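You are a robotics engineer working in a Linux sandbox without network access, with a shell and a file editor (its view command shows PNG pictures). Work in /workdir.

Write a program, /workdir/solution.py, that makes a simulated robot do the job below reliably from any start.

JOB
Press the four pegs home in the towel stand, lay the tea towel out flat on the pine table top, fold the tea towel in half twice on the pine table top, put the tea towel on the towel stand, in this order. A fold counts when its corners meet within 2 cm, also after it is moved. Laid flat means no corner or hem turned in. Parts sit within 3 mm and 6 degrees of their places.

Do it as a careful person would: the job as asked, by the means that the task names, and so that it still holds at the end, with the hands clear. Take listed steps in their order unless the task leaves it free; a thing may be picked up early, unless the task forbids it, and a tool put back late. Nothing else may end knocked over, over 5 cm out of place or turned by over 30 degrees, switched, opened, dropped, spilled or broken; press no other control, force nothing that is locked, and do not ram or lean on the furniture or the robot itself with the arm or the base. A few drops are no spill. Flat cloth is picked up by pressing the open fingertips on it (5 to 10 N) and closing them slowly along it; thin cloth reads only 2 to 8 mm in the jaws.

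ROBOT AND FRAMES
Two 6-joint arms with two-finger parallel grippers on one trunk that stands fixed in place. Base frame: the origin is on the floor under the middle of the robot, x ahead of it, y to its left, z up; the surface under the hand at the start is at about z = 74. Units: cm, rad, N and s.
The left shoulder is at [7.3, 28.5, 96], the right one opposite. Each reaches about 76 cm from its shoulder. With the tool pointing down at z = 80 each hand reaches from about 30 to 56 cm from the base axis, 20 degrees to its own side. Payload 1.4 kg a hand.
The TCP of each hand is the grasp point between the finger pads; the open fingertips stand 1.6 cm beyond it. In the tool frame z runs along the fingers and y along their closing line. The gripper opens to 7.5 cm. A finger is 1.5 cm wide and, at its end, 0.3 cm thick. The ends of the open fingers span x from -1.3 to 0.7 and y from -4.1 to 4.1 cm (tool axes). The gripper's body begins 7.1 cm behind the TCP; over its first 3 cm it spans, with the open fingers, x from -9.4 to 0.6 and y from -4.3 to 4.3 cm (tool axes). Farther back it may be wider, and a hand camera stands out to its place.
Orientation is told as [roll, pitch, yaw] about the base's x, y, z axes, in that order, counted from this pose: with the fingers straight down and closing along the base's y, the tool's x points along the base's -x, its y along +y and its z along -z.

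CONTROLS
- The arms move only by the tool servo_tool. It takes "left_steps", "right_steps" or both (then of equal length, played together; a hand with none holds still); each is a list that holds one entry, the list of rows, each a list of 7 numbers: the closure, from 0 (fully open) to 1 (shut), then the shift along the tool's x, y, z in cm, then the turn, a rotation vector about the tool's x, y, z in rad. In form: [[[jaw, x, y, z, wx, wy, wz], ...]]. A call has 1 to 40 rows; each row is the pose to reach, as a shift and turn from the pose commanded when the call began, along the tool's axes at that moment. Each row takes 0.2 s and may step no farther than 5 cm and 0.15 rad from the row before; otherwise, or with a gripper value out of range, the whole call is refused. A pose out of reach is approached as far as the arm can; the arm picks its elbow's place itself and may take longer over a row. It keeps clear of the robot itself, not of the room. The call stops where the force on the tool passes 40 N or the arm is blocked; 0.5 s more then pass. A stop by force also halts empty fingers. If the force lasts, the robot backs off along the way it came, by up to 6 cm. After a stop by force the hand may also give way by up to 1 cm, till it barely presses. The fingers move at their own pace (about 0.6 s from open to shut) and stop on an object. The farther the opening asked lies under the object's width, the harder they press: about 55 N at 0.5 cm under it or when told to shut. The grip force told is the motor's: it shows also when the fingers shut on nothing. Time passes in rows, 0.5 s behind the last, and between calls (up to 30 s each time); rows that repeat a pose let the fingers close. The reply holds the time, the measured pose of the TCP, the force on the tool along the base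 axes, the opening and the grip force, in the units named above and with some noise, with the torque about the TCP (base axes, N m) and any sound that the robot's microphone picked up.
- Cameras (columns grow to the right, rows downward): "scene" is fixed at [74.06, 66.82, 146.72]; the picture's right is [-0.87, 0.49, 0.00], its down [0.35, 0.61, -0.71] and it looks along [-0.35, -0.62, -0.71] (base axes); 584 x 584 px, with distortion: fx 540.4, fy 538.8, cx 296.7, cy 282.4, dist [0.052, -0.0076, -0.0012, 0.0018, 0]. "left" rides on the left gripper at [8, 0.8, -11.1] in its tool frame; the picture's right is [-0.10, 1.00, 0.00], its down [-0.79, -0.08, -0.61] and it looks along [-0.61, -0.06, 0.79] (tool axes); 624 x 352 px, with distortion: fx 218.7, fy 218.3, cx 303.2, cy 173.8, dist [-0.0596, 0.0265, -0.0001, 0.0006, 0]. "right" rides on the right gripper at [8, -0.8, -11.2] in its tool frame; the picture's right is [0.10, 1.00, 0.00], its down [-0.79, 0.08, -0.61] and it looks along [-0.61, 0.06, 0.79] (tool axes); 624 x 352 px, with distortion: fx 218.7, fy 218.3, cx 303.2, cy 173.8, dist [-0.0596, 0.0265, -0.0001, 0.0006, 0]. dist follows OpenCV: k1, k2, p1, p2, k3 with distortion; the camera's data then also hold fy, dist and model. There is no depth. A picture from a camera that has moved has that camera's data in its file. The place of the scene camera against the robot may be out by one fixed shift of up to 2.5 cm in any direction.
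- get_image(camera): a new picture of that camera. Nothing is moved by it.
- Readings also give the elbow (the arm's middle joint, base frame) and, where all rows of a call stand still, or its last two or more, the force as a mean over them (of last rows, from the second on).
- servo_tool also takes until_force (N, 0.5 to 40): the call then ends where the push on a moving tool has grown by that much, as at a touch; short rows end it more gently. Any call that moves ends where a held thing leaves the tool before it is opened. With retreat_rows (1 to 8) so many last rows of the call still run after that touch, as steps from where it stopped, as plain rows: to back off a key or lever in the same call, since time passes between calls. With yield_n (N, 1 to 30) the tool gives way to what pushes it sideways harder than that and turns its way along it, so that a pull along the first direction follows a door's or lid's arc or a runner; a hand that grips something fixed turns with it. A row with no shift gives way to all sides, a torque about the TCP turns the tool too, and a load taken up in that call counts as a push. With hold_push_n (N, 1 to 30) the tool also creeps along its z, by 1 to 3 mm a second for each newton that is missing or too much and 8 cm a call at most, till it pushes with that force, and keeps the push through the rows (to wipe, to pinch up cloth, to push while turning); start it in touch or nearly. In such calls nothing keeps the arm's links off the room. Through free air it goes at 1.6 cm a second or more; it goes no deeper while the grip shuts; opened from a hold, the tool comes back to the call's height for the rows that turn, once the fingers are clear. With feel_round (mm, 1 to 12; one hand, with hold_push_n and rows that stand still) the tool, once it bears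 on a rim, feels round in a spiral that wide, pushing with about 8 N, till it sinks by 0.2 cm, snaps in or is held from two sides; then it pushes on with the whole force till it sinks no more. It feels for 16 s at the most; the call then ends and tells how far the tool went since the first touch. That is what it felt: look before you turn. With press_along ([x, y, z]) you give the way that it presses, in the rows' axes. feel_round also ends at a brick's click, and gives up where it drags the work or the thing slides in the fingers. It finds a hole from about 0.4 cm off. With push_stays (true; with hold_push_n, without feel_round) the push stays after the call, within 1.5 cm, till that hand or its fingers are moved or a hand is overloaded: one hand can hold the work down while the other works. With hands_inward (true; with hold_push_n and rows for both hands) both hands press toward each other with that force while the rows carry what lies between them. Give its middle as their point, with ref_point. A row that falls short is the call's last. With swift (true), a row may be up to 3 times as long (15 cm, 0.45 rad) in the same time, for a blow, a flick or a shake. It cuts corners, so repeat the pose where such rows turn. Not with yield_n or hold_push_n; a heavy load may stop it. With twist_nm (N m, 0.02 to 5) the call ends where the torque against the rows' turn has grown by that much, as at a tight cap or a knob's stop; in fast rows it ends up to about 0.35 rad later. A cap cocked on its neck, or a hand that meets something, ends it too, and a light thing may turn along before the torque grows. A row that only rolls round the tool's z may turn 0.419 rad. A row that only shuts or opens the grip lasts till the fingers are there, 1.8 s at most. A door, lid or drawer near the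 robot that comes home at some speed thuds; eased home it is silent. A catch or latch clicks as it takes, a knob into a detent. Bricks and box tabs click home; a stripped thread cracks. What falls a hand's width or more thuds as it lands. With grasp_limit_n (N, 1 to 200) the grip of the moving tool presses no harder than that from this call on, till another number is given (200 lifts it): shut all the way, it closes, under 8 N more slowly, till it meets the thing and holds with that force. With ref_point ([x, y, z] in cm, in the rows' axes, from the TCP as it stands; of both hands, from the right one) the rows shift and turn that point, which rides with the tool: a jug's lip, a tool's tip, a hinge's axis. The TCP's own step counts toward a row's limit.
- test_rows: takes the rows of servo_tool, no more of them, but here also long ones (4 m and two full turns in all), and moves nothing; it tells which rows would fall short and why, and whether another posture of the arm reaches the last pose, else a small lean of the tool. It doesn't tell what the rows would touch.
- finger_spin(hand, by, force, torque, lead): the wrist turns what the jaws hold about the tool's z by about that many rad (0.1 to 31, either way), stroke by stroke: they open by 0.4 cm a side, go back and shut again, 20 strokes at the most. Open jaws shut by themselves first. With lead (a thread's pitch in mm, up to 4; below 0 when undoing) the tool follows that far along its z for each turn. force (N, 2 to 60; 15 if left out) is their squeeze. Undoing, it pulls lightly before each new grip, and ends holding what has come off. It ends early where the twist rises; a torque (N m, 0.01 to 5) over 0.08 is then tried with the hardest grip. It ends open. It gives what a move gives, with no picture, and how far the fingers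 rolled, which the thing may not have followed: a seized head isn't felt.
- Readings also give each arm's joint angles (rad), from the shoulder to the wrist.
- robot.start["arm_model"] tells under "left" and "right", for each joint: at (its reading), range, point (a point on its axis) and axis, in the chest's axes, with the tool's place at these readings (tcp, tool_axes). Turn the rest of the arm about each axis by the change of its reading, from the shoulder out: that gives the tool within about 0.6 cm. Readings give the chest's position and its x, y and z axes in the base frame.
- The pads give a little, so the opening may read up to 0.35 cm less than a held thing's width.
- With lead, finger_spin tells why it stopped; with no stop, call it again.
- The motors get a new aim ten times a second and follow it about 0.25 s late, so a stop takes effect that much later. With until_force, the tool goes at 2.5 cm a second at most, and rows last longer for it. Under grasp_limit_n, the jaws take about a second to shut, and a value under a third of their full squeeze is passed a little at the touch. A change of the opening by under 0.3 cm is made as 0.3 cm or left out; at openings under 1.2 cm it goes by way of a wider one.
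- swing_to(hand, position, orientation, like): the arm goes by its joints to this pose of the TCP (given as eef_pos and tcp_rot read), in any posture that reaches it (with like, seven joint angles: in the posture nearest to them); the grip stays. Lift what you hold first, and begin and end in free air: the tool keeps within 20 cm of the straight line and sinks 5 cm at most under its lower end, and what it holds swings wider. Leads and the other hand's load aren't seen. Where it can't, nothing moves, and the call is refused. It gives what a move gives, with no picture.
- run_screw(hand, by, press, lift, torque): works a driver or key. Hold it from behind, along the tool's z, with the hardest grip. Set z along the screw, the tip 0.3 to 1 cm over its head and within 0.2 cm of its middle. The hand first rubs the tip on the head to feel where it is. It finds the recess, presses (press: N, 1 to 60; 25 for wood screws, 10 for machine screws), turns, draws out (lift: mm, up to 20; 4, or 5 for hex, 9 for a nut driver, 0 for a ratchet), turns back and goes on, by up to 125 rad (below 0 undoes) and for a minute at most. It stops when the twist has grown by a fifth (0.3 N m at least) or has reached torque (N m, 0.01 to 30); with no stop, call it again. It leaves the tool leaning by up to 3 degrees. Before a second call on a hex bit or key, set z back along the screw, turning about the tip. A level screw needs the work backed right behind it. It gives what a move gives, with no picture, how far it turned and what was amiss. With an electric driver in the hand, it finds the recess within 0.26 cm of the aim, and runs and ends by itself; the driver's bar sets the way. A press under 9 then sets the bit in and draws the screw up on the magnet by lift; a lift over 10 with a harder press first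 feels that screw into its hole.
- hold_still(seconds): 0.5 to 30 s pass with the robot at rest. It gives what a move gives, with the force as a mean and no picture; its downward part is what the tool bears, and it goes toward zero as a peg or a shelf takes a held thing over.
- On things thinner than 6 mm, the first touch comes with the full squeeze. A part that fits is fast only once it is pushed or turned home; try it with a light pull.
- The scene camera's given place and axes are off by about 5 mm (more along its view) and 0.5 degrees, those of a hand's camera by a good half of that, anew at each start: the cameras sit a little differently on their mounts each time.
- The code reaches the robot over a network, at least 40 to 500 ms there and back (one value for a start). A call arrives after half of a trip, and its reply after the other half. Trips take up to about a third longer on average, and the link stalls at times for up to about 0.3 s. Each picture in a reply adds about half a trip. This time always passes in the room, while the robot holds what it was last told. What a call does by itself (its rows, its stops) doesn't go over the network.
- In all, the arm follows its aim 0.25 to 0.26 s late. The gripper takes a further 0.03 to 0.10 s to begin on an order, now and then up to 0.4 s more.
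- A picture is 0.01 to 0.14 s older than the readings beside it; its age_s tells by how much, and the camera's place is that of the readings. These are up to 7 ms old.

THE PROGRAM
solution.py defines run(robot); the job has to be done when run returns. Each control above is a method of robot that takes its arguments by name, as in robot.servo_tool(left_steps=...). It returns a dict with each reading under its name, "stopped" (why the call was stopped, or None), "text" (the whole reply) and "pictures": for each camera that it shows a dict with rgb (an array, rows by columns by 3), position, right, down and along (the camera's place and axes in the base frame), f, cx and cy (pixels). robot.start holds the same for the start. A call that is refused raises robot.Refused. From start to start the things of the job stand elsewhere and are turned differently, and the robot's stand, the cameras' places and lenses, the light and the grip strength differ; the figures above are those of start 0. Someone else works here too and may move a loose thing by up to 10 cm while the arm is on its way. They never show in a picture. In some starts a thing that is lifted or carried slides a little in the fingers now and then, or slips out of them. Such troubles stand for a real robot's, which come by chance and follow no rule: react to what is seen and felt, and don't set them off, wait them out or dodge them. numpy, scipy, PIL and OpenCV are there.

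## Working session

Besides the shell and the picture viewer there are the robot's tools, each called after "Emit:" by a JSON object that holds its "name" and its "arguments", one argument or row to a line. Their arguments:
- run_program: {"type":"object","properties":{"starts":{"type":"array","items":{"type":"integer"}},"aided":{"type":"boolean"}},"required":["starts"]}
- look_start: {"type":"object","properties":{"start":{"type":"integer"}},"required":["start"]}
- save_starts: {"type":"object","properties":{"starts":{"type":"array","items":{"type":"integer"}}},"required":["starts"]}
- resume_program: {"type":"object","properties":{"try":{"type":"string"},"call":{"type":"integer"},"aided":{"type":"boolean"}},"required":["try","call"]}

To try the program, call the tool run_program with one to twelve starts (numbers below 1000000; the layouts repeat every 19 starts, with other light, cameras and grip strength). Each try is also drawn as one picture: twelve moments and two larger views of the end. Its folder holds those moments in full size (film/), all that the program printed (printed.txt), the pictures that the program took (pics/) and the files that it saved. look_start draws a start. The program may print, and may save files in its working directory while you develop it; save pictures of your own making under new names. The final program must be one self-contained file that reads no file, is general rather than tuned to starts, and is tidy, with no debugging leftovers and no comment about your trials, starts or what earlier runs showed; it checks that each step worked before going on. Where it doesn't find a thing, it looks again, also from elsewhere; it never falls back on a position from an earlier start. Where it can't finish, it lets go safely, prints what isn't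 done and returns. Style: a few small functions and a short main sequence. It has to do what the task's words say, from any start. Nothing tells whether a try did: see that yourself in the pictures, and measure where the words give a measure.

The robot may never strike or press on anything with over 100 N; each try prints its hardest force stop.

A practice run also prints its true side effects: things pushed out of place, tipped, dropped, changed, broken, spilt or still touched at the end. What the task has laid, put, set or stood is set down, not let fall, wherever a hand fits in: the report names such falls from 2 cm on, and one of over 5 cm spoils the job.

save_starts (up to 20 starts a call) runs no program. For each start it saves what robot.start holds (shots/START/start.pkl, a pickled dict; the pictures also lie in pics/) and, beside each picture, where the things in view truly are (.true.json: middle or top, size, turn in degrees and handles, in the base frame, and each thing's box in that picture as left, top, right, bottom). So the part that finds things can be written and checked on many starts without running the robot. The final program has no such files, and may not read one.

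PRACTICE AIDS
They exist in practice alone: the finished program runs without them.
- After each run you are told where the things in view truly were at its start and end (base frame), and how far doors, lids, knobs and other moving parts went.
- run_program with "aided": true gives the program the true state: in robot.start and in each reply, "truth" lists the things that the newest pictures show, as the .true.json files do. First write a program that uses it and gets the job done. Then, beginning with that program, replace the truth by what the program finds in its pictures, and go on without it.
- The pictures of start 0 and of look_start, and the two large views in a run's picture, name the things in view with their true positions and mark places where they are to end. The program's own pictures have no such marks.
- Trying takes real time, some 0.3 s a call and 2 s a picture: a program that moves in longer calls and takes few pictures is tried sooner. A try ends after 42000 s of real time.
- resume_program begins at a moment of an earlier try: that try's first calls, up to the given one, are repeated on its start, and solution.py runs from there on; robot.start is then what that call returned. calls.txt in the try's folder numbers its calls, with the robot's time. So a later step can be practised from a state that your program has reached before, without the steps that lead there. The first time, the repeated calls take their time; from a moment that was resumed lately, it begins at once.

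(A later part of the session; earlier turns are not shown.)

```bash
cd /workdir; cat src/p7_pegs.py src/p9_main.py; cat dev/debug.py dev/spy.py; cat build.sh dev/mk.py; sed -n '1,/^    return cell/p' dev/clib.py
```

```text
# ---------------------------------------------------------------- the pegs

GRIP_HEIGHT = 4.0
TRAY_FLOOR = TABLE + 0.4
RELAY = np.array([40.0, -4.0, TABLE])


def holds_peg(arm):
    return 1.4 < arm.width() < 2.1


def over_peg(arm, foot, height, tilt):
    """The pose that puts the middle of the pads on the upright through foot, so high above it."""
    point, turn = arm.outward(foot + height * UP, tilt)
    return point + 0.45 * turn[:, 0], turn


def take_standing_peg(arm, foot, tilt):
    """Grips an upright peg. Gives where its foot is in the tool's axes."""
    expected, out = foot, unit(at(foot - arm.root, 0))
    for height, spread in ((11.5, 2.6), (8.0, 1.0)):
        arm.move(over_peg(arm, foot, height, tilt), jaw=0.5)
        foot = find_standing_peg(arm.look(), foot, spread, least=0.18)
        if foot is None:
            raise Trouble("the peg is no longer where it was")
    log('peg seen', (foot - expected) @ out, (foot - expected) @ np.cross(UP, out), tilt, pegs_near(arm))
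    if norm(foot - expected) < 2:
        doubt_of_range = min(tilt / 50, 0.75)
        foot = foot + doubt_of_range * ((expected - foot) @ out) * out
    point, turn = over_peg(arm, foot, GRIP_HEIGHT, tilt)
    arm.move((point, turn), step=2)
    settle({arm: point + FINGER * turn[:, 2]}, (1, 1, 0), steps=2)
    arm.grip(1.0)
    point, turn = arm.pose()
    arm.drop = (turn.T @ (foot - point)) * [1, 0, 1]
    return arm.drop


def carrying(arm, drop, foot, tilt):
    """The pose that brings the held peg's foot, at drop in the tool's axes, to this place."""
    if not holds_peg(arm):
        raise Trouble("the peg is not in the fingers")
    turn = arm.outward(foot, tilt)[1]
    return foot - turn @ drop, turn


def stand_peg(arm, drop, tilt):
    """Stands the held peg between the two hands."""
    arm.move(carrying(arm, drop, RELAY + 3 * UP, tilt))
    arm.look(); log("carried", arm.width(), pegs_near(arm))
    arm.move(carrying(arm, drop, RELAY - 0.7 * UP, tilt), step=1)
    arm.grip(0.5)
    arm.shift(8 * UP, step=2)


def peg_in_tray(arm):
    for place in ([41, -24], [41, -35], [45, -29], [42, -15]):
        arm.move(arm.outward(at(place, 92), -4), jaw=0.5)
        foot = find_standing_peg(arm.look(), at(place, TRAY_FLOOR), np.array([7.5, 10]), count=12000, least=0.62)
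        if foot is not None:
            return foot
    raise Trouble("no peg is to be seen")


def peg_left_standing(cell):
    """The foot of a peg that stands on the table between the hands, or None."""
    for arm, tilt in ((cell.left, 10), (cell.right, 5)):
        arm.move(over_peg(arm, RELAY, 16, tilt), jaw=0.5)
        foot = find_standing_peg(arm.look(), RELAY, 9.0, count=15000, least=0.4)
        cell.park(arm)
        if foot is not None:
            return foot
    return None


def fetch_peg(cell):
    """The right hand brings a peg from the tray to the left one. Gives its foot."""
    right = cell.right
    drop = take_standing_peg(right, peg_in_tray(right), 5)
    right.shift(7 * UP, step=2)
    right.move((at(RELAY, right.goal()[0][2]), right.outward(RELAY, 5)[1]), step=2.5)
    stand_peg(right, drop, 5)
    cell.park(right)
    return RELAY


def held_foot(arm, drop):
    point, turn = arm.pose()
    return point + turn @ drop


def touch_down(arm, point, turn):
    """Comes down on point always by the same way, so that friction and play in the joints leave the same error."""
    out, aside = unit(at(point - arm.root, 0)), turn[:, 1]
    arm.move((at(arm.goal()[0], point[2] + 2.4), turn), (point + 2.6 * UP - 1.5 * out + 1.3 * aside, turn),
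             (point + 1.3 * UP, turn), (point + 0.6 * UP, turn), (point - 0.1 * UP, turn),
             arm.pressing(point - 0.3 * UP, turn, 3.0), step=1.6)


def press_home(arm, turn, level):
    """Tries the peg with a light push and, if it sinks under level, presses until it snaps. Tells whether it is in."""
    start, arm.sounds = arm.pose()[0], ""
    for force in (13, 22, 31):
        with contextlib.suppress(Trouble):
            arm.move(arm.pressing(start - 0.5 * UP, turn, force), step=2.5, rest=2, patience=0)
        z = arm.pose()[0][2]
        arm.move(arm.pressing(at(start, level - 0.8), turn, 1.0), step=3)
        log("press", force, z - level, arm.pose()[0][2] - level)
        if "snap" in arm.sounds or arm.pose()[0][2] > level - 0.35:
            break
    return "snap" in arm.sounds or arm.pose()[0][2] < level - 0.35


def work_peg_in(arm, drop, hole, tilt):
    """Sets the held peg a little beyond the hole, sees the miss, and corrects it until the peg goes home."""
    level, first, aims, presses, out = 0, hole, [], 0, unit(at(hole - arm.root, 0))
    point, turn = carrying(arm, drop, hole + 0.9 * out, tilt)
    for _ in range(10):
        touch_down(arm, point, turn)
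        foot, height = held_foot(arm, drop), arm.pose()[0][2]
        miss = find_miss(arm.look(), foot, at(hole, foot[2]))
        level, hole = max(level, height), foot + miss
        log("peck", miss, 'foot', foot - first, 'hole', hole - first, 'land', arm.pose()[0] - point, arm.width(), pegs_near(arm))
        if holds_peg(arm) and (height < level - 0.15 or norm(miss) < 0.22):
            presses += 1
            if press_home(arm, turn, level):
                return True
        if presses == 3 or not holds_peg(arm):
            break
        if norm((hole - first)[:2]) > 1.3:
            hole, miss = first, at(first - foot, 0) + 0.5 * out
        hidden_behind_peg = miss @ out > 0.07
        aims.append(point + miss + 0.15 * hidden_behind_peg * out)
        point = np.mean(aims[-2:], axis=0)
    return False


def insert_peg(cell, foot, hole):
    arm = cell.left
    tilt = arm.least_tilt(hole + (GRIP_HEIGHT + 2.5) * UP, 10)
    drop = take_standing_peg(arm, foot, tilt)
    arm.shift(4 * UP, step=2)
    point, turn = arm.pose()
    drop = turn.T @ (find_foot(arm.look(), held_foot(arm, drop)) - point)
    log("held", drop, tilt, pegs_near(arm))
    out = unit(at(hole - arm.root, 0))
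    above = carrying(arm, drop, hole + 5.5 * UP - (tilt - 10) / 12 * out, tilt)
    arm.move(carrying(arm, drop, hole + 2.5 * UP + 5 * unit(at(RELAY - hole, 0)) - (tilt - 10) / 12 * out, tilt), above, step=2.5)
    hole = find_hole(arm.look(), hole, 2.5)
    if hole is not None:
        arm.move(carrying(arm, drop, hole + 2.5 * UP, tilt))
        hole = find_hole(arm.look(), hole, 1.2)
    if hole is None or not work_peg_in(arm, drop, hole, tilt):
        arm.move((at(arm.goal()[0], above[0][2]), arm.goal()[1]), carrying(arm, drop, RELAY + 7 * UP, tilt))
        stand_peg(arm, drop, tilt)
        raise Trouble("the peg did not go into its hole")
    for regrips_left in (2, 1, 0):
        arm.grip(0.5)
        arm.move((arm.goal()[0] + 3 * UP - out, above[1]), above, step=2)
        if "snap" in arm.sounds or not regrips_left:
            break
        log('REGRIP')
        take_standing_peg(arm, hole - 0.6 * UP, tilt)
        press_home(arm, arm.goal()[1], arm.pose()[0][2] + 0.5)
    arm.look(); log('DONE', pegs_near(arm))
    cell.park(arm)


def stand_back(cell):
    """Puts down what the hands hold, raises them and takes them out of the way."""
    for arm in (cell.left, cell.right):
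        with contextlib.suppress(Trouble, cell.robot.Refused):
            point, turn = arm.pose()
            arm.move((at(point, max(point[2], TABLE + 14)), turn), jaw=None if holds_peg(arm) else 0.5, step=2)
            if holds_peg(arm):
                stand_peg(arm, arm.drop, 5 if arm is cell.right else 20)
            cell.park(arm)


def press_pegs(cell):
    empty, failures = list(np.argsort(norm(square(cell.stand, HOLE_HALF, BOARD) - RELAY))), 0
    while empty:
        try:
            foot = peg_left_standing(cell) if failures else None
            foot = fetch_peg(cell) if foot is None else foot
            insert_peg(cell, foot, square(cell.locate_stand(), HOLE_HALF, BOARD)[empty[-1]])
            empty.pop()
        except Trouble as trouble:
            log('RETRY', trouble)
            failures += 1
            stand_back(cell)
            if failures > 4:
                raise


def towel_stages(cell):
    find_room(cell)
    spot = cell.spot
    corner, course = fold_once(cell, spot, lift_towel(cell, lay_flat(cell)))
    corner, course = fold_again(cell, spot, corner, course)
    put_on_stand(cell, spot, corner, course)


def run(robot):
    cell = Cell(robot)
    calibrate(cell)
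    press_pegs(cell)
    towel_stages(cell)


# ---- dev wrapper
import pickle, time, traceback
np.set_printoptions(precision=2, suppress=True, linewidth=200)
DBG = dict(n=0, clock=0, truth=None, fits=[], views=[], calls=0)
LOG = open('log.txt', 'w')
def truth(name):
    return [t for t in DBG['truth'] or [] if t['name'] == name and 'centre' in t]
def log(*a):
    print(f"{DBG['clock']:6.1f} c{DBG['calls']} p{DBG['n']}", *[round(float(x), 2) if isinstance(x, (float, np.floating)) else (x.round(2).tolist() if isinstance(x, np.ndarray) else x) for x in a], file=LOG, flush=True)
def note(view, outline, merit, x):
    DBG['fits'].append((DBG['n'], view.project(outline), float(merit), np.array(x)))
class Spy:
    def __init__(s, robot): s.r = robot; s.start = robot.start; s.Refused = robot.Refused; DBG['truth'] = robot.start.get('truth')
    def __getattr__(s, name):
        def f(**kw):
            r = getattr(s.r, name)(**kw); DBG['clock'] = r.get('clock', DBG['clock']); DBG['calls'] += 1
            if name == 'get_image': DBG['truth'] = r.get('truth')
            w = [r.get(h + '_gripper_width') for h in ('left', 'right')]; o = DBG.get('w', w); DBG['w'] = [b if a is None else a for a, b in zip(w, o)]
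            if any(a is not None and b is not None and 0.05 < b < 0.9 and a < 0.9 and abs(a - b) > 0.025 for a, b in zip(w, o)): log('  width', o, w, r.get('left_finger_force'), r.get('right_finger_force'))
            if r.get('heard') or r.get('stopped'): log('  !!', name, r.get('heard'), r.get('stopped'))
            for k in r:
                if 'out of reach' in k: log('  !!', k, r[k])
            return r
        return f
def _spy_view(f):
    def g(self, *a, **k):
        v = f(self, *a, **k); DBG['n'] += 1
        d = dict(v.__dict__); d['rgb'] = v.rgb.astype(np.uint8); d['truth'] = DBG['truth']; d['clock'] = DBG['clock']
        if isinstance(self, Arm): d['pose'] = self.pose(); d['width'] = self.width(); d['q'] = self.state[self.side + '_joint angles']; d['read'] = self.reading()
        pickle.dump(d, open(f"v{DBG['n']:03d}_{getattr(self, 'side', 'scene')}.pkl", 'wb'))
        return v
    return g
Arm.look = _spy_view(Arm.look); Cell.scene = _spy_view(Cell.scene)
_run = run
def run(robot):
    t = time.time()
    try:
        (experiment if 'experiment' in globals() else _run)(Spy(robot))
    except Exception:
        log(traceback.format_exc()); print(traceback.format_exc().splitlines()[-1][:150])
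    pickle.dump(DBG['fits'], open('fits.pk', 'wb')); print('real s', int(time.time() - t))
def pegs_near(arm):
    P = truth('pine peg')
    if not P: return ''
    p, R = arm.pose(); t = min(P, key=lambda t: norm(t['centre'] - p)); c = np.array(t['centre']); S = truth('towel stand'); d = ''
    if S:
        H = square([*S[0]['centre'][:2], S[0]['yaw']], HOLE_HALF, BOARD); d = H[norm(H - c).argmin()] - c; d = d[:2].round(2).tolist() if norm(d[:2]) < 3 else ''
    return f"[true {t['centre']} tilt {t['tilt']} inhand {(R.T @ (c - p)).round(1).tolist()} tohole {d}]"


# ---- cloth diagnostics
import json
OUT = open('data.jsonl', 'w')
def rec(kind, **k):
    print(json.dumps(dict(kind=kind, n=DBG['n'], c=DBG['calls']) | {a: (np.round(b, 2).tolist() if isinstance(b, (np.ndarray, float, list)) else b) for a, b in k.items()}), file=OUT, flush=True)
def towel():
    T = truth('tea towel'); return T[0] if T else None
def rel(c, o, t): return (np.array(c) - o) @ np.array([way(t), way(t + 90), UP]).T
def spread(c): return norm(c[:, None] - c).max()
def peek():
    DBG['cell'].scene(); T = towel()
    if T is None: DBG['cell'].left.look(); T = towel()
    return T
def wrap(name, after):
    f = globals()[name]
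    def g(*a, **k):
        r = f(*a, **k)
        try: after(r, *a, **k)
        except Exception: log('spy failed', name, traceback.format_exc().splitlines()[-1])
        return r
    globals()[name] = g
_init = Cell.__init__
def _keep(self, robot): _init(self, robot); DBG['cell'] = self
Cell.__init__ = _keep
def _corner(r, view, guess, inward, spread=4):
    T = towel(); c = np.array(T['own_corners']); near = [i for i in range(4) if norm(c[i] - guess) < 8]; P = c[near] if near else np.array(T['corners'])[[norm(np.array(T['corners']) - guess).argmin()]]
    rec('corner', which=''.join('ABCD'[i] for i in near) or 'K', inward=round(float(inward)), found=None if r is None else r[:2], true=rel(P, at(guess if r is None else r, 74), inward))
wrap('find_corner', _corner)
def _held(kind, arms):
    T = peek(); c = np.array(T['own_corners'])
    for a in arms:
        a.look(); q = (c - a.tip()) @ a.pose()[1]; rec(kind, side=a.side, w=a.width(), jaws=q[norm(q) < 7], **DBG['before'])
wrap('pinch', lambda r, arm, *a: _held('pinch', [arm]))
_scoop = scoop
def scoop(arm, lip, overhang, inward, side):
    c = np.array((towel() or peek())['own_corners']); q = rel(c, lip, inward)
    try:
        r = _scoop(arm, lip, overhang, inward, side)
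    finally:
        DBG['before'] = dict(at=q[norm(q) < 6], lean=round(float(np.degrees(np.arccos(-arm.goal()[1][2, 2]))))); _held('face', [arm])
    rec('reach', r=rel(r, lip, inward)[:2]); return r
_pat = iron_corner
def iron_corner(arm, corner, inward, facing):
    c0 = np.array(peek()['own_corners']); _pat(arm, corner, inward, facing); arm.look(); T = towel() or peek(); c = np.array(T['own_corners'])
    if T['lies_open'] > 0.8: rec('iron0', z0=float(c0[0, 2] - 74), z=c[:, 2] - 74)
    elif norm(c[0] - c[1]) > 15: rec('iron1', AD=rel(c[0], c[3], inward + 45), BC=rel(c[1], c[2], inward + 45), top=T['top_z'] - 74, rimz=np.array(T['corners'])[:, 2] - 74)
    else: rec('iron2', at=rel(c, c[2], inward), w0=float(spread(c0)), w1=float(spread(c)), top=T['top_z'] - 74)
def _laid(r, cell, tips, course, *a):
    T = peek(); c = np.array(T['own_corners'])
    if norm(c[0] - c[1]) > 15: rec('fold1', AD=rel(c[0], c[3], course), BC=rel(c[1], c[2], course), D=c[3] - [0, 0, 74], course=float(course))
    else: rec('fold2', miss=rel(c, c[1:3].mean(0), course), worst=float(spread(c)), S=c[1:3].mean(0) - [0, 0, 74], course=float(course), rim=np.array(T['corners'])[:, :2])
wrap('lay_onto', _laid)
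def _flat(r, corners, area):
    T = peek(); c = np.array(T['own_corners']); rec('flat', ok=bool(r), seen=norm(corners - np.roll(corners, -1, 0)), area=area / 1360, open=T['lies_open'], top=T['top_z'] - 74, sides=norm(c - np.roll(c, -1, 0)), z=c[:, 2] - 74)
wrap('lies_flat', _flat)
wrap('find_tray', lambda r, view: rec('tray', off=None if r is None else r.mean(0) - truth('peg tray')[0]['centre']))
def _end(r, cell, *a):
    T = peek(); c = np.array(T['own_corners']); rec('end', miss=rel(c, c.mean(0), cell.stand[2]), worst=float(spread(c)), centre=np.array(T['centre']) - at(cell.stand, BOARD), open=T['lies_open'])
wrap('put_on_stand', _end)
_close = close_slowly
def close_slowly(arm, pose):
    arm.look(); T = towel() or peek(); c = np.array(T['own_corners']); R = arm.pose()[1]; q = rel(c, arm.tip(), heading(-R[:, 0]))
    DBG['before'] = dict(at=q[norm(q) < 5], roll=round(float(np.degrees(np.arcsin(R[2, 1]))), 1), tilt=round(float(np.degrees(np.arcsin(R[2, 0])))), open=arm.width())
    _close(arm, pose)
_let = let_go
def let_go(cell, *arms):
    for a in arms:
        a.look(); T = towel() or peek(); c = np.array(T['own_corners']); R = a.pose()[1]; t = heading(R[:, 2]); near = [i for i in range(4) if norm(c[i] - a.tip()) < 6]
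        rec('release', side=a.side, which=''.join('ABCD'[i] for i in near), jaws=((c - a.tip()) @ R)[near], at=rel(c[near], at(a.tip(), 74), t), h=float(a.tip()[2] - 74), miss=rel(a.tip(), DBG.get('tips', {}).get(a, a.tip()), t), t=round(float(t)), lean=round(float(np.degrees(np.arccos(-R[2, 2])))))
    together({arm: arm.goal() for arm in arms}, jaw=0.72); arms[0].look(); c1 = np.array((towel() or peek())['own_corners'])
    _let(cell, *arms); c2 = np.array(peek()['own_corners']); rec('flop', opened=c1 - c, backed=c2 - c1)
_draw = draw
def draw(vectors, *a):
    c0 = np.array(peek()['own_corners']); _draw(vectors, *a); c = np.array(peek()['own_corners']); t = truth('peg tray')
    rec('slide', asked=[v[:2].tolist() for v in vectors.values()], went=c - c0, tray=t and t[0]['centre'][:2])
_settle = settle
def settle(tips, *a, **k): DBG['tips'] = tips; _settle(tips, *a, **k)
def _ironed(r, *a):
    T = peek(); c = np.array(T['own_corners']); t = r[1] + 90; rec('iron1', AD=rel(c[0], c[3], t), BC=rel(c[1], c[2], t), top=T['top_z'] - 74)
wrap('fold_once', _ironed)
#!/bin/bash
cd /workdir; cat src/p*.py dev/debug.py "$@" > solution.py; python3 -m py_compile solution.py; date
# mk.py RUN_start "experiment file": build a resume experiment with that try's calibration
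import sys,re,subprocess
log=open(f'/workdir/runs/{sys.argv[1]}/log.txt').read(); m=re.findall(r'calibration (\[.*?\]) (\[\[.*?\]\]) (\[.*?\])',log)[-1]
lib=open('/workdir/dev/clib.py').read(); lib=lib[lib.index('def resumed'):lib.index('    return cell')+16]
body=open(sys.argv[2]).read() if sys.argv[2].endswith('.py') else 'def experiment(robot):\n    cell = resumed(robot)\n    '+sys.argv[2]+'\n'
open('/workdir/dev/var.py','w').write(f'\n\nCAL = {{0: ({", ".join(m)})}}\n'+lib.replace('start=None','start=0')+'\n'+'\n'.join(sys.argv[3:])+'\n'+body)
subprocess.run(['/workdir/build.sh','dev/spy.py','dev/var.py'])


# ---- cloth experiments
CAL = {0: ([47.95, 27.23, -3.31], [[0.04, -0.32, 0.12], [-1.0, -2.45, 2.97], [0.42, -0.54, -2.44]], [0.77, 0.48, -0.97]),
       10: ([51.86, 29.41, 15.08], [[0.03, 0.24, -0.2], [0.26, 3.63, 0.51], [1.71, 1.23, -2.2]], [-0.34, 0.19, -0.4]),
       11: ([51.69, 37.25, -10.38], [[0.09, -0.06, -0.09], [-1.71, -2.7, -1.34], [-0.53, 5.72, -1.86]], [1.24, -1.28, -0.17]),
       12: ([51.42, 35.05, 18.93], [[-0.22, -0.02, 0.34], [0.33, -3.1, 0.7], [0.34, 2.33, -1.18]], [-0.01, -0.02, -0.34]),
       2: ([50.01, 41.83, 8.02], [[0.16, -0.0, -0.01], [-2.04, -1.5, 0.56], [2.08, -1.09, -5.65]], [0.74, -0.22, -0.2]),
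       8: ([50.16, 30.68, 17.93], [[0.08, 0.16, 0.46], [-1.02, 2.84, 1.76], [1.26, -1.53, -2.0]], [-0.6, 0.74, -0.46]),
       9: ([50.64, 35.45, -5.15], [[-0.12, 0.17, -0.27], [0.53, 2.58, -1.02], [0.99, 2.95, -0.11]], [-0.13, -0.29, -0.1])}
def resumed(robot, start=None):
    robot.start = dict(robot.start, **{'chest position': [0, 0, 96.0], 'arm_model': {h: {'point': [[6.0, y, -4.09]]} for h, y in (('left', 30.), ('right', -30.))}})
    cell = Cell(robot); pic = robot.get_image(camera='scene')['pictures']['scene']; eye = np.array(pic['position'])
    if start is None:
        c = truth('towel stand')[0]['centre']; start = min(CAL, key=lambda s: norm(np.array(CAL[s][0][:2]) - c[:2]))
    stand, tw, shift = CAL[start]; tw = np.radians(tw)
    cell.stand, cell.scene_error = np.array(stand), (motion(eye, tw[0]), np.array(shift)); cell.left.twist, cell.right.twist = tw[1:]
    for arm in (cell.left, cell.right):
        arm.jaw = float(arm.width() < 0.8) or 1 - arm.width() / 7.5
        arm.command = arm.reading()
    return cell
```

```bash
cd /workdir; cat src/p8_towel.py
```

```text
# ---------------------------------------------------------------- taking and leaving cloth

def holds_cloth(arm):
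    return 0.02 < arm.width() < 0.9


def check_held(*arms):
    if not all(map(holds_cloth, arms)):
        raise Trouble("the towel slipped out of the fingers")


def sight_corner(arm, guess, inward, facing):
    """Looks from straight above for the corner near guess. Gives its tip."""
    for height, ahead, aside in ((8, 4.5, 0), (10, 2, 2), (10, 2, -3), (12, 7, 0)):
        tip = guess + height * UP + ahead * way(facing) + (1 + aside) * way(inward)
        arm.move(arm.placed(tip, lean(facing, -10) @ hand(facing), margins=[1.0]), jaw=0.5)
        found = find_corner(arm.look(), guess, inward, 4 + abs(aside))
        if found is not None:
            return found
    raise Trouble("a corner of the towel is not to be seen")


def pinch_pose(arm, edge, inward, facing, inset, gap=0.8):
    """One fingertip on the table just outside the cloth's edge, the other on the cloth; and the jaw for that."""
    middle = at(edge, TABLE) + (inset - gap) / 2 * way(inward)
    for tilt in sorted(range(-20, 42, 2), key=abs):
        turn = lean(inward, 3) @ lean(facing, tilt) @ hand(facing)
        point = middle - FINGER * turn[:, 2] - np.interp(tilt, [-8, 0, 8], [-0.3, 0.17, 0.65]) * turn[:, 0]
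        if arm.reaches(point, turn) and arm.reaches(point + 3 * UP, turn):
            return point, turn, 1 - (inset + gap) / OPENING
    raise Trouble("a corner of the towel is out of reach")


def close_slowly(arm, pose):
    play({arm: [pose] * 6}, {arm: np.linspace(arm.jaw, 1, 6)[1:]})


def press_down(arm, point, turn, jaw):
    """Presses the fingertips on what lies at this pose. Gives the point aimed at."""
    arm.move(*((point + h * UP, turn) for h in (6, 2.5, 1.5)), jaw=jaw)
    point = point - 0.6 * at(arm.pose()[0] - point, 0)
    arm.move((point + 0.7 * UP, turn), arm.pressing(point - 0.3 * UP, turn, 8), step=1.5)
    return point


def pinch(arm, point, turn, jaw):
    """Presses the open fingertips down, closes them along the cloth and lifts it a little."""
    point = press_down(arm, point, turn, jaw)
    close_slowly(arm, arm.goal())
    arm.move((point + 2 * UP, turn), step=2, jaw=1.0)
    return holds_cloth(arm) and arm.width() > 0.075


def pinch_corner(arm, guess, inward, facing, bite=2.6):
    for inset in bite + np.array([0, 0.2, 0.5, 0.2]):
        corner = sight_corner(arm, guess, inward, facing)
        play = GEAR_PLAY * np.sin(np.radians(facing - heading(corner - arm.root))) ** 2 * way(facing)
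        if pinch(arm, *pinch_pose(arm, corner - play, inward, facing, inset)):
            return
    raise Trouble("the towel could not be pinched up")


def settle(tips, axes=(1, 1, 1), steps=4):
    """Pushes the commands on until the fingertips, which the joints' friction holds back, are at their places."""
    for _ in range(steps):
        misses = {arm: (tip - arm.tip()) * axes for arm, tip in tips.items()}
        misses = {arm: miss * min(1, 0.8 / norm(miss)) for arm, miss in misses.items() if norm(miss) > 0.25}
        if misses:
            together({arm: (arm.goal()[0] + miss, arm.goal()[1]) for arm, miss in misses.items()})


def press_on(arm, place, turn, jaw):
    point = tip_at(place, turn)[0]
    arm.move((point + 8 * UP, turn), (point + 1.4 * UP, turn), jaw=jaw, step=2.5)
    settle({arm: place}, (1, 1, 0))
    arm.move(arm.pressing(at(arm.goal()[0], point[2]), turn, 5), step=0.8)
    arm.pressed = point, turn


def draw(vectors, escort=None):
    """Hands that press on the cloth draw all that lies under them along; the escort goes to its pose meanwhile."""
    ends, poses = {}, dict(escort or {})
    for arm, vector in vectors.items():
        point, turn = arm.pressed = arm.pressed[0] + vector, arm.pressed[1]
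        ends[arm] = arm.tip() + vector + max(0.7 - 0.2 * norm(vector), 0) * unit(vector)
        poses[arm] = arm.pressing(point + unit(vector), turn, 5)
    together(poses, step=0.8)
    settle(ends, (1, 1, 0))


def lift_off(arm):
    arm.move((arm.pose()[0] + 6 * UP, arm.pressed[1]), step=2)


def slide(arm, start, vector, facing, jaw):
    press_on(arm, start, arm.placed(start, hand(facing))[1], jaw)
    draw({arm: vector})
    lift_off(arm)


def iron(arm, places, facing, jaw):
    """Presses the cloth flat at these places."""
    for place in places:
        point, turn = arm.placed(place, hand(facing))
        arm.move((press_down(arm, point, turn, jaw) + 5 * UP, turn), step=2)


def iron_corner(arm, corner, inward, facing):
    corner = sight_corner(arm, corner, inward, facing)
    iron(arm, [corner + inset * way(inward) + 0.3 * UP for inset in (4.0, 2.8)], facing, 0.8)


def scoop(arm, lip, overhang, inward, side):
    """Brings the lower finger up under the cloth that juts out at lip and closes, so that no layer is pushed in.

    Gives the place on the cloth up to which the fingertips reach."""
    def lower_finger(out, up, jaw=0.0):
        across = np.cos(np.radians(tilt)) * way(inward) + np.sin(np.radians(tilt)) * UP
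        return lip - out * way(inward) + up * UP + (1 - jaw) * OPENING / 2 * across

    for tilt in range(37, 10, -3):
        turn, below = lean(inward, tilt) @ hand(inward + side), np.clip(OPENING * np.sin(np.radians(tilt)) - 1.2, 2, 3.2)
        start = max(overhang + 1.2 - below * np.tan(np.radians(tilt)), 1.0)
        path = [tip_at(lower_finger(*place), turn) for place in ((4.5, 3), (4.5, 0), (start + 1.6, -below))]
        if arm.can_take(*((point - 0.9 * way(inward) - 0.4 * UP, turn) for point, _ in path)):
            break
    arm.move(*path, jaw=0.0, step=1.5)
    for share in (0, 0.35, 0.7, 1):
        arm.jaw = 0.45 * share
        settle({arm: lower_finger(start + share ** 2 * (0.3 - start), (below + 0.3) * share - below, arm.jaw)}, steps=5)
    reached, (point, turn) = arm.tip() - lower_finger(0, 0, arm.jaw) + lip, arm.goal()
    play({arm: [(point + 0.3 * k * UP, turn) for k in range(1, 7)]}, {arm: np.linspace(arm.jaw, 1, 6)[1:]})
    arm.grip(1.0)
    return at(reached, TABLE)


def jut_out(arm, edge, corner, diagonal, facing, wanted, single):
    """Slides a corner until it juts out over an edge of the table. Gives its tip, its heading and the overhang."""
    point, normal = edge
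    inset, height, jaw = (3.8, 0.1, 1.0) if single else (8, 0.5, 0.5)
    for attempt in range(5):
        corner = sight_corner(arm, corner, diagonal, facing)
        diagonal = corner_heading(arm.view, corner, diagonal) if single else diagonal
        overhang = (point - corner) @ way(normal)
        if -0.3 - 0.1 * attempt < overhang - wanted < 0.45 + 0.1 * attempt or attempt == 4:
            return corner, diagonal, overhang
        miss = (overhang - wanted) * way(normal)
        start = at(corner, TABLE + height) + inset * way(diagonal)
        slide(arm, start + max((point - start) @ way(normal) + 0.7, 0) * way(normal), miss, facing, jaw)
        corner = corner + miss


def grip_at_edge(arm, edge, corner, diagonal, inward, side, layers):
    """Takes so many layers by the faces of a corner, at an edge of the table given by a point and its inward heading.

    Gives the way from the corner to the fingertips and the corner's heading."""
    normal = edge[1]
    for wanted in (2.05, 2.05, 2.4):
        corner, diagonal, overhang = jut_out(arm, edge, corner, diagonal, inward + side, wanted, layers == 1)
        middle = way(np.clip(diagonal, inward - 12, inward + 25))
        clear = 0.5 * abs(np.tan(np.radians(inward - normal)))
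        lip = at(corner, TABLE) + overhang / (middle @ way(normal)) * middle - clear * way(inward)
        log('edge grip', arm.side, overhang, diagonal, inward)
        reached = scoop(arm, lip, (lip - corner) @ way(inward), inward, side)
        if holds_cloth(arm):
            return at(reached - corner, 0), diagonal
        log('RETRY scoop', arm.width())
        arm.shift(-1.2 * UP, jaw=0.45)
        point, turn = arm.goal()
        arm.move((point - 3.5 * way(inward) + UP, turn), (point - 3.5 * way(inward) + 8 * UP, turn), step=1.5)
    raise Trouble("the towel's layers could not all be gripped")


def let_go(cell, *arms):
    """Opens a little, and each hand in turn backs off along the corner it held, which lays that down."""
    together({arm: arm.goal() for arm in arms}, jaw=0.72)
    for arm in arms:
        point, turn = arm.pose()[0], arm.goal()[1]
        out, upright = unit(at(-turn[:, 1] * np.sign(turn[2, 1]), 0)), hand(heading(-turn[:, 0]))
        tip = point + FINGER * turn[:, 2] + 3 * out
        arm.move(arm.placed(tip + 0.6 * UP, between((tip, turn), (tip, upright), 0.5)[1]),
                 arm.placed(tip + 8 * UP, upright), step=1.5)
        cell.make_way(arm)


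def lay_onto(cell, tips, course, path, corner, following):
    """Brings the held corners back against course and down, with the fingertips to their places, and lets go.

    The right hand takes a last look at the corner under it; the following hands go by that."""
    def places(ahead, height):
        return {arm: at(tip + shift * (arm in following), TABLE + height) + ahead * way(course)
                for arm, (tip, _) in tips.items()}

    def poses(ahead, height):
        return {arm: arm.placed(tip, tips[arm][1], margins=[2.3, 1.0]) for arm, tip in places(ahead, height).items()}

    shift = np.zeros(3)
    together(*(poses(*place) for place in path), step=1.5)
    seen = find_corner(cell.right.look(), corner, course + 45, 3.5)
    shift = shift if seen is None else seen - corner
    log('close look', seen is not None, shift @ way(course), shift @ way(course + 90))
    together(poses(0.5, 1.7), step=1.5)
    settle(places(0, 1.8), steps=5)
    check_held(*tips)
    let_go(cell, cell.right, cell.left)


# ---------------------------------------------------------------- the towel

SPREAD_AT, SPREAD_COURSE = np.array([46.0, -18.5, TABLE]), 12
FOLD_COURSE = 70
HEM_HALF = TOWEL_WIDTH / 2 - 1.35
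GEAR_PLAY = 0.6


def locate_towel(cell, z=TABLE):
    """The towel's corners, anticlockwise from the near left one, and the area it covers."""
    cell.park(cell.left, cell.right)
    views = [cell.scene()]
    for arm, place, tilt in ((cell.right, [46, -24, 103], 40), (cell.right, [36, -30, 98], 10),
                             (cell.left, [38, 22, 101], 20), (None, None, None)):
        found = find_towel(views, z)
        if found is not None:
            return found
        if arm is not None:
            arm.move(arm.placed(np.array(place), lean(0, tilt) @ hand(0)))
            views.append(matched(arm.look(), views[0], z))
            cell.park(arm)
    raise Trouble("the towel is not to be seen")


def course_of(corners):
    """The heading from the towel's near hem to its far one."""
    return heading(corners[2:].sum(0) - corners[:2].sum(0))


def lies_flat(corners, area):
    sides = norm(corners - np.roll(corners, -1, 0)) - [TOWEL_WIDTH, TOWEL_LENGTH] * 2
    return sides.min() > -2.0 and area > 0.92 * TOWEL_WIDTH * TOWEL_LENGTH


def shake_out(cell):
    """Swings the towel back and forth by its near corners, throws it out and draws it back down on the table."""
    left, right, course = cell.left, cell.right, SPREAD_COURSE

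    def held(ahead, height, forward=None):
        if forward is None:
            forward = min(np.interp(ahead, [-10, 28], [58, 88]), np.interp(height, [20, 33, 41], [55, 80, 90]))
        middle, side = SPREAD_AT + ahead * way(course) + height * UP, 12 + 23 * min(height / 20, 1)
        turns = (lean(course, forward) @ lean(course - 90, tilt) @ hand(course - 90) for tilt in (side, 0))
        return {arm: arm.placed(middle + sign * (HEM_HALF - 0.5) * way(course + 90), turn, course, [1.0])
                for arm, sign, turn in zip((left, right), (1, -1), turns)}

    def low(ahead, height, tilt):
        middle = SPREAD_AT + ahead * way(course) + height * UP
        return {arm: arm.placed(middle + sign * HEM_HALF * way(course + 90),
                                lean(course - sign * 45, tilt) @ hand(course - 90 - sign * 45))
                for arm, sign in ((left, 1), (right, -1))}

    together(held(3, 20, 20), held(0, 44), held(16.3, 44.7), step=3.5, rest=8)
    check_held(left, right)
    swing = [held(*place) for place in ((4.3, 44.7), (-7.7, 44.7), (4.6, 40), (17, 38.8), (29.3, 41.3), (28.9, 35.6),
                                        (26.6, 27.1), (20.6, 18.4), (18.6, 15.4))]
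    play({arm: [station[arm] for station in swing] for arm in (left, right)}, swift=True)
    together(held(14, 15.4, 45), low(7, 12, 29), low(2.5, 6, 19), low(0, 1.5, 15), step=3)
    together({arm: arm.goal() for arm in (left, right)}, jaw=0.6)
    together({arm: (arm.goal()[0] + 8 * UP, arm.goal()[1]) for arm in (left, right)}, step=2)


def take_near_corners(cell, corners):
    """The right hand takes its corner at the table's right edge, then the left hand takes its own at the near edge."""
    left, right, course = cell.left, cell.right, course_of(corners)
    first, second = sight_corner(right, corners[0], course - 45, 45), sight_corner(right, corners[1], course + 45, -30)
    goal = at([48, cell.side_edge[0][1] + 0.5], TABLE)
    beside, inset = goal + [-3, 28.5, 0], 3.0 * way(course - 45) + 0.1 * UP
    farthest = max(first, beside, key=lambda place: norm(place - left.root))
    press_on(left, first + inset, left.placed(farthest + inset, hand(-135), margins=[3.0])[1], 1.0)
    press_on(right, second + 3.2 * way(course + 45) + 0.1 * UP, right.placed(goal + 3 * way(0), hand(-30))[1], 1.0)
    draw({left: beside - first, right: goal - second})
    lift_off(right)
    grips = {right: grip_at_edge(right, cell.side_edge, goal, course + 45, 60, -90, 1)}
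    right.shift(3 * UP, step=2)
    for goal, other in ((cell.spot + [12, 6, 0], [22, -22, 8]), (cell.spot + [1, 6, 0], [20, -13, 9])):
        draw({left: goal - beside}, {right: right.placed(cell.spot + other, right.goal()[1])})
        beside = goal
    lift_off(left)
    grips[left] = grip_at_edge(left, (cell.spot, 0), goal, -35, 0, -90, 1)
    left.shift(3 * UP + 3 * way(0), step=2)
    return grips


def lay_flat(cell):
    corners, _ = locate_towel(cell)
    for _ in range(3):
        take_near_corners(cell, corners)
        shake_out(cell)
        corners, area = locate_towel(cell)
        if lies_flat(corners, area):
            return corners
    raise Trouble("the towel does not lie flat")


def survey(cell, find, facing, places):
    """What find makes of the right hand's picture, at the first of these places that shows it."""
    for place in places:
        cell.right.move(cell.right.placed(np.array(place), lean(facing, -12) @ hand(facing)))
        found = find(cell.right.look())
        if found is not None:
            return found
    raise Trouble("the table's edges and the tray are not to be seen")


def find_room(cell):
    """Finds the table's right edge, and the spot on its near edge with room between the tray and the stand."""
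    above_tray = [41, -30, 97], [45, -25, 97], [38, -34, 97], [43, -27, 103]
    tray = survey(cell, find_tray, 90, above_tray)
    edge = survey(cell, lambda view: find_edge(view, [31, -17], 0, 8), 90, above_tray)[0]
    cell.side_edge = survey(cell, lambda view: find_edge(view, [48, -45], 90, 8), -30,
                            ([51, -45, 86], [49, -42, 92], [53, -47, 90])), 90
    cell.park(cell.right)
    across = way(FOLD_COURSE)
    least = (tray @ across).max() + 4
    most = (square(cell.locate_stand(), BOARD_HALF, TABLE) @ across).min() - TOWEL_LENGTH / 2 - 3.5
    chosen = min(max(least, np.array([edge, -7.5, 0]) @ across), most)
    cell.spot = np.array([edge, (chosen - edge * across[0]) / across[1], TABLE])
    log('room', cell.spot, cell.side_edge[0])


def hem_held(cell, middle, course, ahead, height, forward, askew=0):
    """The poses in which the hands hold the near hem across course, so far ahead of middle and so high."""
    middle, half = middle + ahead * way(course) + height * UP, (HEM_HALF - 1.4) * way(course + 90)
    outward = np.interp(course, [SPREAD_COURSE, FOLD_COURSE], [SPREAD_COURSE, -40])
    return {cell.left: cell.left.placed(middle + half, lean(outward, 0.8 * forward) @ hand(course - 90 - askew)),
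            cell.right: cell.right.placed(middle - half - np.interp(height, [15, 36], [0, 1.5]) * UP,
                                          lean(course, forward) @ hand(course - 90))}


def lift_towel(cell, corners):
    grips = take_near_corners(cell, corners)
    together(hem_held(cell, SPREAD_AT, FOLD_COURSE - 35, -4, 20, 20),
             hem_held(cell, SPREAD_AT, FOLD_COURSE - 30, -2, 42, 45), step=2.5)
    return grips


def fold_once(cell, spot, grips):
    """Trails the hanging towel's lower half on the table from spot on and lays the held corners on its corners."""
    left, right, course = cell.left, cell.right, FOLD_COURSE
    aim = spot
    for _ in range(6):
        held = partial(hem_held, cell, aim + TOWEL_WIDTH / 2 * way(course - 90), course)
        together(held(3, 41, 40), held(-5, 43, 40), step=2.5, rest=3)
        together(held(-5, 41.4, 40), held(5, 37.7, 40), held(12.5, 31.5, 40), held(19, 24.6, 40), held(23.5, 18.2, 35),
                 held(13.7, 11.5, -3, 14), step=2)
        check_held(left, right)
        near = find_corner(left.look(), spot + way(0), FOLD_COURSE - 45, 7)
        far = None if near is None else find_corner(right.look(), near + TOWEL_WIDTH * way(FOLD_COURSE - 90), 115, 7)
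        if far is not None:
            miss, veer = spot - near, FOLD_COURSE - 90 - heading(far - near)
            if -1.7 < miss[0] < 1.3 and abs(miss[1]) < 1.8 and abs(veer) < 4 and norm(far - near) > TOWEL_WIDTH - 1.5:
                break
            course += 0.7 * veer
        if near is not None:
            aim = aim + 0.8 * (spot - near)
    else:
        raise Trouble("the towel's lower half does not come to lie straight")
    course = FOLD_COURSE - veer
    tips = {}
    for arm, corner, diagonal in ((right, far + 0.7 * way(course - 90), course + 45),
                                  (left, near + 2.2 * way(course), course - 45)):
        depth, was = grips[arm]
        tips[arm] = (corner + rot(np.radians(diagonal - was) * UP) @ depth + 0.3 * way(diagonal),
                     lean(diagonal, 31) @ hand(diagonal - 92))
    lay_onto(cell, tips, course, ((7, 7), (3.4, 3.8), (1.4, 2)), far, [right])
    crease = near + (TOWEL_LENGTH / 2 - 1.7) * way(course) + 0.2 * UP
    iron(left, [crease + d * way(course - 90) for d in (15, 9, 3.2)], course - 180, 0.6)
    cell.make_way(left)
    return near, course - 90


def fold_again(cell, spot, corner, course):
    """Hangs the once folded towel over the table's edge, draws it up again and lays its ends together there."""
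    left, right, inward = cell.left, cell.right, 0
    depth, _ = grip_at_edge(right, (spot, 0), corner, course + 45, inward, 90, 2)
    turn = right.goal()[1]
    end = at(right.tip() - depth, TABLE + 0.6) + (TOWEL_LENGTH / 2 - 0.6) * way(course + 90)
    right.move(tip_at(at(right.tip(), TABLE + 2.2), lean(90, 14) @ turn))
    pinch_corner(left, end, course - 35, course + 55)
    span, course = (left.tip() - right.tip()) @ way(course + 90) + 0.9, FOLD_COURSE - 84
    aim, pull = spot + way(course + 90), 29.5

    def held(ahead, height, skew=0):
        tip = aim + ahead * way(course) + height * UP
        return {right: right.placed(tip, lean(course + 90, 25) @ hand(course + 100), margins=[1.5]),
                left: left.placed(tip + span * way(course + 90) - skew * way(course),
                                  lean(course - 90, 30) @ hand(course + 75))}

    log('span', span)
    for _ in range(5):
        together(held(3, 12), held(1, 24), held(-7.5, 34), step=2.5, rest=3)
        together(held(-7.5, 25), held(0.5, 24), held(9.5, 20, 0.5), held(17.5, 13, 0.8), held(pull - 4, 7, 0.8),
                 held(pull, 5, 0.8), held(pull - 5, 10), held(pull - 11, 13.5), held(pull - 17, 12.5), step=2)
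        check_held(left, right)
        corner = find_corner(right.look(), spot, course + 45, 11)
        end = find_corner(left.look(), spot + 0.8 * UP + (TOWEL_LENGTH / 2 - 1) * way(course + 90), course - 45, 11)
        if corner is not None:
            miss = spot + [1, 0.5, 0] - corner
            if end is not None and miss[0] < 1.7 and abs(miss[1]) < 3:
                break
            aim, pull = aim + 0.8 * miss[1] * way(course + 90), pull + max(miss[0], 0)
    else:
        raise Trouble("the towel's lower half does not come to lie on the table")
    course = heading(end - corner) - 90
    tip = corner + depth + 0.9 * way(inward) - 0.5 * way(course + 90)
    lay_onto(cell, {left: (tip + (span - 0.9) * way(course + 90), lean(course - 35, 25) @ hand(course + 55)),
                    right: (tip, turn)}, course, ((4.3, 10.5), (2, 7.3), (0.9, 4)), corner, [left, right])
    iron_corner(left, corner, course + 45, course - 45)
    return corner, course


def put_on_stand(cell, spot, corner, course):
    """The left hand takes all four corners, hangs the towel over the stand and lays it down towards itself."""
    arm, inward = cell.left, min(course + 45, 15)
    stand = cell.locate_stand()
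    stand = at(stand, np.clip(stand[2], *heading(at(stand, 0) - 8 * way(0) - arm.root) + np.array([-8, 45])))
    grip_at_edge(arm, (spot, 0), corner, course + 45, inward, -90, 4)

    def held(place, ahead, height, forward):
        course = place[2]
        return arm.placed(at(place, BOARD + height) + ahead * way(course), lean(course, forward) @ hand(course - 90))

    start = at(arm.tip(), inward)
    arm.move(held(start, 2, 3, 35), held(start, 6, 10, 20), held(start, 12, 30, 20), step=2.5)
    arm.move(held(stand, 14, 33, 30), held(stand, 15, 27, 30), step=2.5, rest=4)
    check_held(arm)
    arm.move(*(held(stand, *place) for place in (
        (14, 24, 30), (9, 21, 25), (3, 15, 20), (-3, 8, 25), (-6.5, 3.5, 35), (-8, 1.2, 40))), step=2)
    let_go(cell, arm)
    iron_corner(arm, at(stand, BOARD) - 11 * way(stand[2]), stand[2], stand[2] - 90)
    cell.make_way(arm)
```

```bash
cd /workdir; cat dev/ed.py; grep -h "out of reach" runs/10[5-8]*/log.txt | cut -c1-330 | awk '{$1="";$2="";$3=""; print}' | sort | uniq -c | sort -rn | head -14; cat dev/su.py dev/dv.py dev/stack.py dev/lb.py
```

```text
def sub(p,*pairs):
    s=open(p).read()
    for a,b in pairs:
        assert s.count(a)==1,(p,a,s.count(a)); s=s.replace(a,b)
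    open(p,'w').write(s)
def swap(p,first,next_,new):
    s=open(p).read(); a=s.index(first); b=s.index(next_,a+1) if next_ else len(s); open(p,'w').write(s[:a]+new+s[b:])
      2    !! left hand out of reach, approached as far as the arm can row 1 (row 1: the arm would meet the other arm; short by 2.1 cm and 0.017 rad)
      1    out of reach, approached as far as the arm can: row 1 (row 1: the arm would meet the other arm; short by 4.2 cm and 0.035 rad)
      1    out of reach, approached as far as the arm can: row 1 (row 1: the arm is stretched; short by 2.2 cm and 0.017 rad)
      1    !! right hand out of reach, approached as far as the arm can row 1 (row 1: the arm can't take that pose from this posture; short by 0.0 cm and 0.105 rad)
      1    !! right hand out of reach, approached as far as the arm can row 1 (row 1: the arm can't take that pose from this posture; short by 0.0 cm and 0.07 rad)
      1    !! left hand out of reach, approached as far as the arm can row 3 (row 3: the arm would meet the other arm; short by 1.3 cm and 0.017 rad)
      1    !! left hand out of reach, approached as far as the arm can row 1 (row 1: the arm would meet the other arm; short by 4.2 cm and 0.035 rad)
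      1    !! left hand out of reach, approached as far as the arm can row 1 (row 1: the arm is stretched; short by 2.2 cm and 0.017 rad)
      1    !! left hand out of reach, approached as far as the arm can row 1 (row 1: the arm is stretched; short by 1.8 cm and 0.035 rad)
      1    !! left hand out of reach, approached as far as the arm can row 1 (row 1: the arm is stretched; short by 1.6 cm and 0.017 rad)
      1    !! left hand out of reach, approached as far as the arm can row 1 (row 1: the arm is stretched; short by 0.6 cm and 0.0 rad)
      1    !! left hand out of reach, approached as far as the arm can row 1 (row 1: the arm can't take that pose from this posture; short by 0.0 cm and 0.07 rad)
# su.py RUN: one line per start
import sys,glob,json,numpy as np
def g(v): return '['+' '.join(map(g,v))+']' if isinstance(v,list) else '%.1f'%v
for d in sorted(glob.glob('/workdir/runs/'+sys.argv[1]+'*'),key=lambda x:int(x.split('start')[-1])):
    L=[json.loads(l) for l in open(d+'/data.jsonl')]; o=[]
    for j in L:
        k=j['kind']
        if k=='flat': o.append(('F' if j['ok'] else 'notF')+'%.1f/%.1f'%(j['sides'][0],min(j['sides'][1],j['sides'][3])))
        if k=='iron1': o.append('AD'+g(j['AD'])+' BC'+g(j['BC']))
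        if k=='face': o.append('w%.2f z'%j['w']+g([q[2] for q in j['jaws']]))
        if k=='fold2': o.append('f2 %.1f '%j['worst']+g(j['miss']))
        if k=='iron2': o.append('i%.1f'%j['w1'])
        if k=='end': o.append('END %.1f '%j['worst']+g(j['centre'][:2]))
    print(d.split('start')[-1],' '.join(o))
import sys,glob,pickle,time
for f in sorted(glob.glob('/workdir/src/p*.py')): exec(compile(open(f).read(),f,'exec'))
np.set_printoptions(precision=2,suppress=True,linewidth=200)
def tile(view,outs,label='',size=200,pad=25):
    uv=np.concatenate([view.project(o) for o in outs]); c=(uv.min(0)+uv.max(0))/2; r=max((uv.max(0)-uv.min(0)).max()/2+pad,20); k=size/(2*r)
    M=np.array([[k,0,size/2-k*c[0]],[0,k,size/2-k*c[1]]]); im=cv2.warpAffine(view.rgb.astype(np.uint8),M,(size,size),flags=cv2.INTER_CUBIC)
    for p in uv: cv2.circle(im,tuple(np.round((M@np.r_[p,1])*16).astype(int).tolist()),12,(0,255,0),-1,cv2.LINE_AA,4)
    cv2.putText(im,label,(3,13),0,0.42,(0,90,255),1,cv2.LINE_AA); return im
def show(T,n=6,name='a'):
    T=list(T)
    while len(T)%n: T.append(T[0]*0)
    cv2.imwrite(f'/workdir/view/{name}.png',np.vstack([np.hstack(T[i:i+n]) for i in range(0,len(T),n)])[...,::-1])
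import json
def shot(s):
    d=pickle.load(open(f'/workdir/shots/{s}/start.pkl','rb')); t=json.load(open(f'/workdir/shots/{s}/pics/000_scene.true.json'))['things']; return d,t
LAST={}
def note(v,o,m,x): LAST.update(v=v,o=o,m=m,x=x)
def rundir(r): return sorted(glob.glob('/workdir/runs/'+r+'*'))[-1] if '_' not in r else '/workdir/runs/'+r
def saved(r,n):
    f=glob.glob(f'{rundir(r)}/v{n:03d}_*.pkl')[0]; v=View.__new__(View); v.__dict__.update(pickle.load(open(f,'rb'))); v.rgb=v.rgb.astype(np.float32); v.name=f.split('/')[-1][1:-4]; return v
def tile2(v,uvs,label,size,box=None,pad=20):
    uv=np.concatenate(uvs) if uvs else np.zeros((0,2))
    if box is None: c=(uv.min(0)+uv.max(0))/2; r=max((uv.max(0)-uv.min(0)).max()/2+pad,20)
    else: c=np.array(box[:2]); r=box[2]
    k=size/(2*r); M=np.array([[k,0,size/2-k*c[0]],[0,k,size/2-k*c[1]]]); im=cv2.warpAffine(v.rgb.astype(np.uint8),M,(size,size),flags=cv2.INTER_CUBIC)
    for p in uv: cv2.circle(im,tuple(np.round((M@np.r_[p,1])*16).astype(int).tolist()),10,(0,255,0),-1,cv2.LINE_AA,4)
    cv2.putText(im,label,(3,13),0,0.42,(0,90,255),1,cv2.LINE_AA); return im
import cv2,numpy as np,sys,subprocess,shlex
ims=[]
for a in sys.argv[1:]:
    a=shlex.split(a); s='sh'
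    if a[0] in ('top','near','zoom','cv','sc','zc'): s=a.pop(0)
    if subprocess.run(['python3',f'/workdir/dev/{s}.py']+a,stderr=subprocess.DEVNULL).returncode==0: ims.append(cv2.imread('/workdir/view/a.png'))
ims=ims or [np.zeros((20,20,3),np.uint8)]
W=max(i.shape[1] for i in ims); cv2.imwrite('/workdir/view/a.png',np.vstack([np.pad(i,((0,0),(0,W-i.shape[1]),(0,0))) for i in ims]))
exec(open('/workdir/dev/dv.py').read())
T=[]
for run in sys.argv[1:]:
  for f in sorted(glob.glob(f'/workdir/runs/{run}_start*/data.jsonl')):
    D=[json.loads(l) for l in open(f)]; r=f.split('/')[-2]; s=r[:3]+'_'+r[9:]
    for i,d in enumerate(D):
        if d['kind']=='corner' and d['found']: last=d
        if d['kind']=='face' and len(d['at'])>1:
            v=saved(r,d['n']); c=at(last['found'],74); dg=last['inward']
            b=find_corner(v,c+way(dg),dg,2.5); b4=find_corner(v,c+way(dg),dg,7)
            q=np.array(d['jaws']); miss=(len(q)<len(d['at'])) or (abs(q[:,1])>1).any()
            f_=lambda b: None if b is None else ((b-c)@np.array([way(dg),way(dg+90)]).T).round(1).tolist()
            s+=' | %d w%.2f %s %s %s'%(len(d['at']),d['w'],'MISS' if miss else '',f_(b),f_(b4))
            if miss or b is not None: T.append(tile2(v,[v.project(np.array([c]+([] if b is None else [b])))],s[:7],240,(*v.project(c+2*way(dg)),130)))
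    if '|' in s: print(s)
show(T[:20],5)
```

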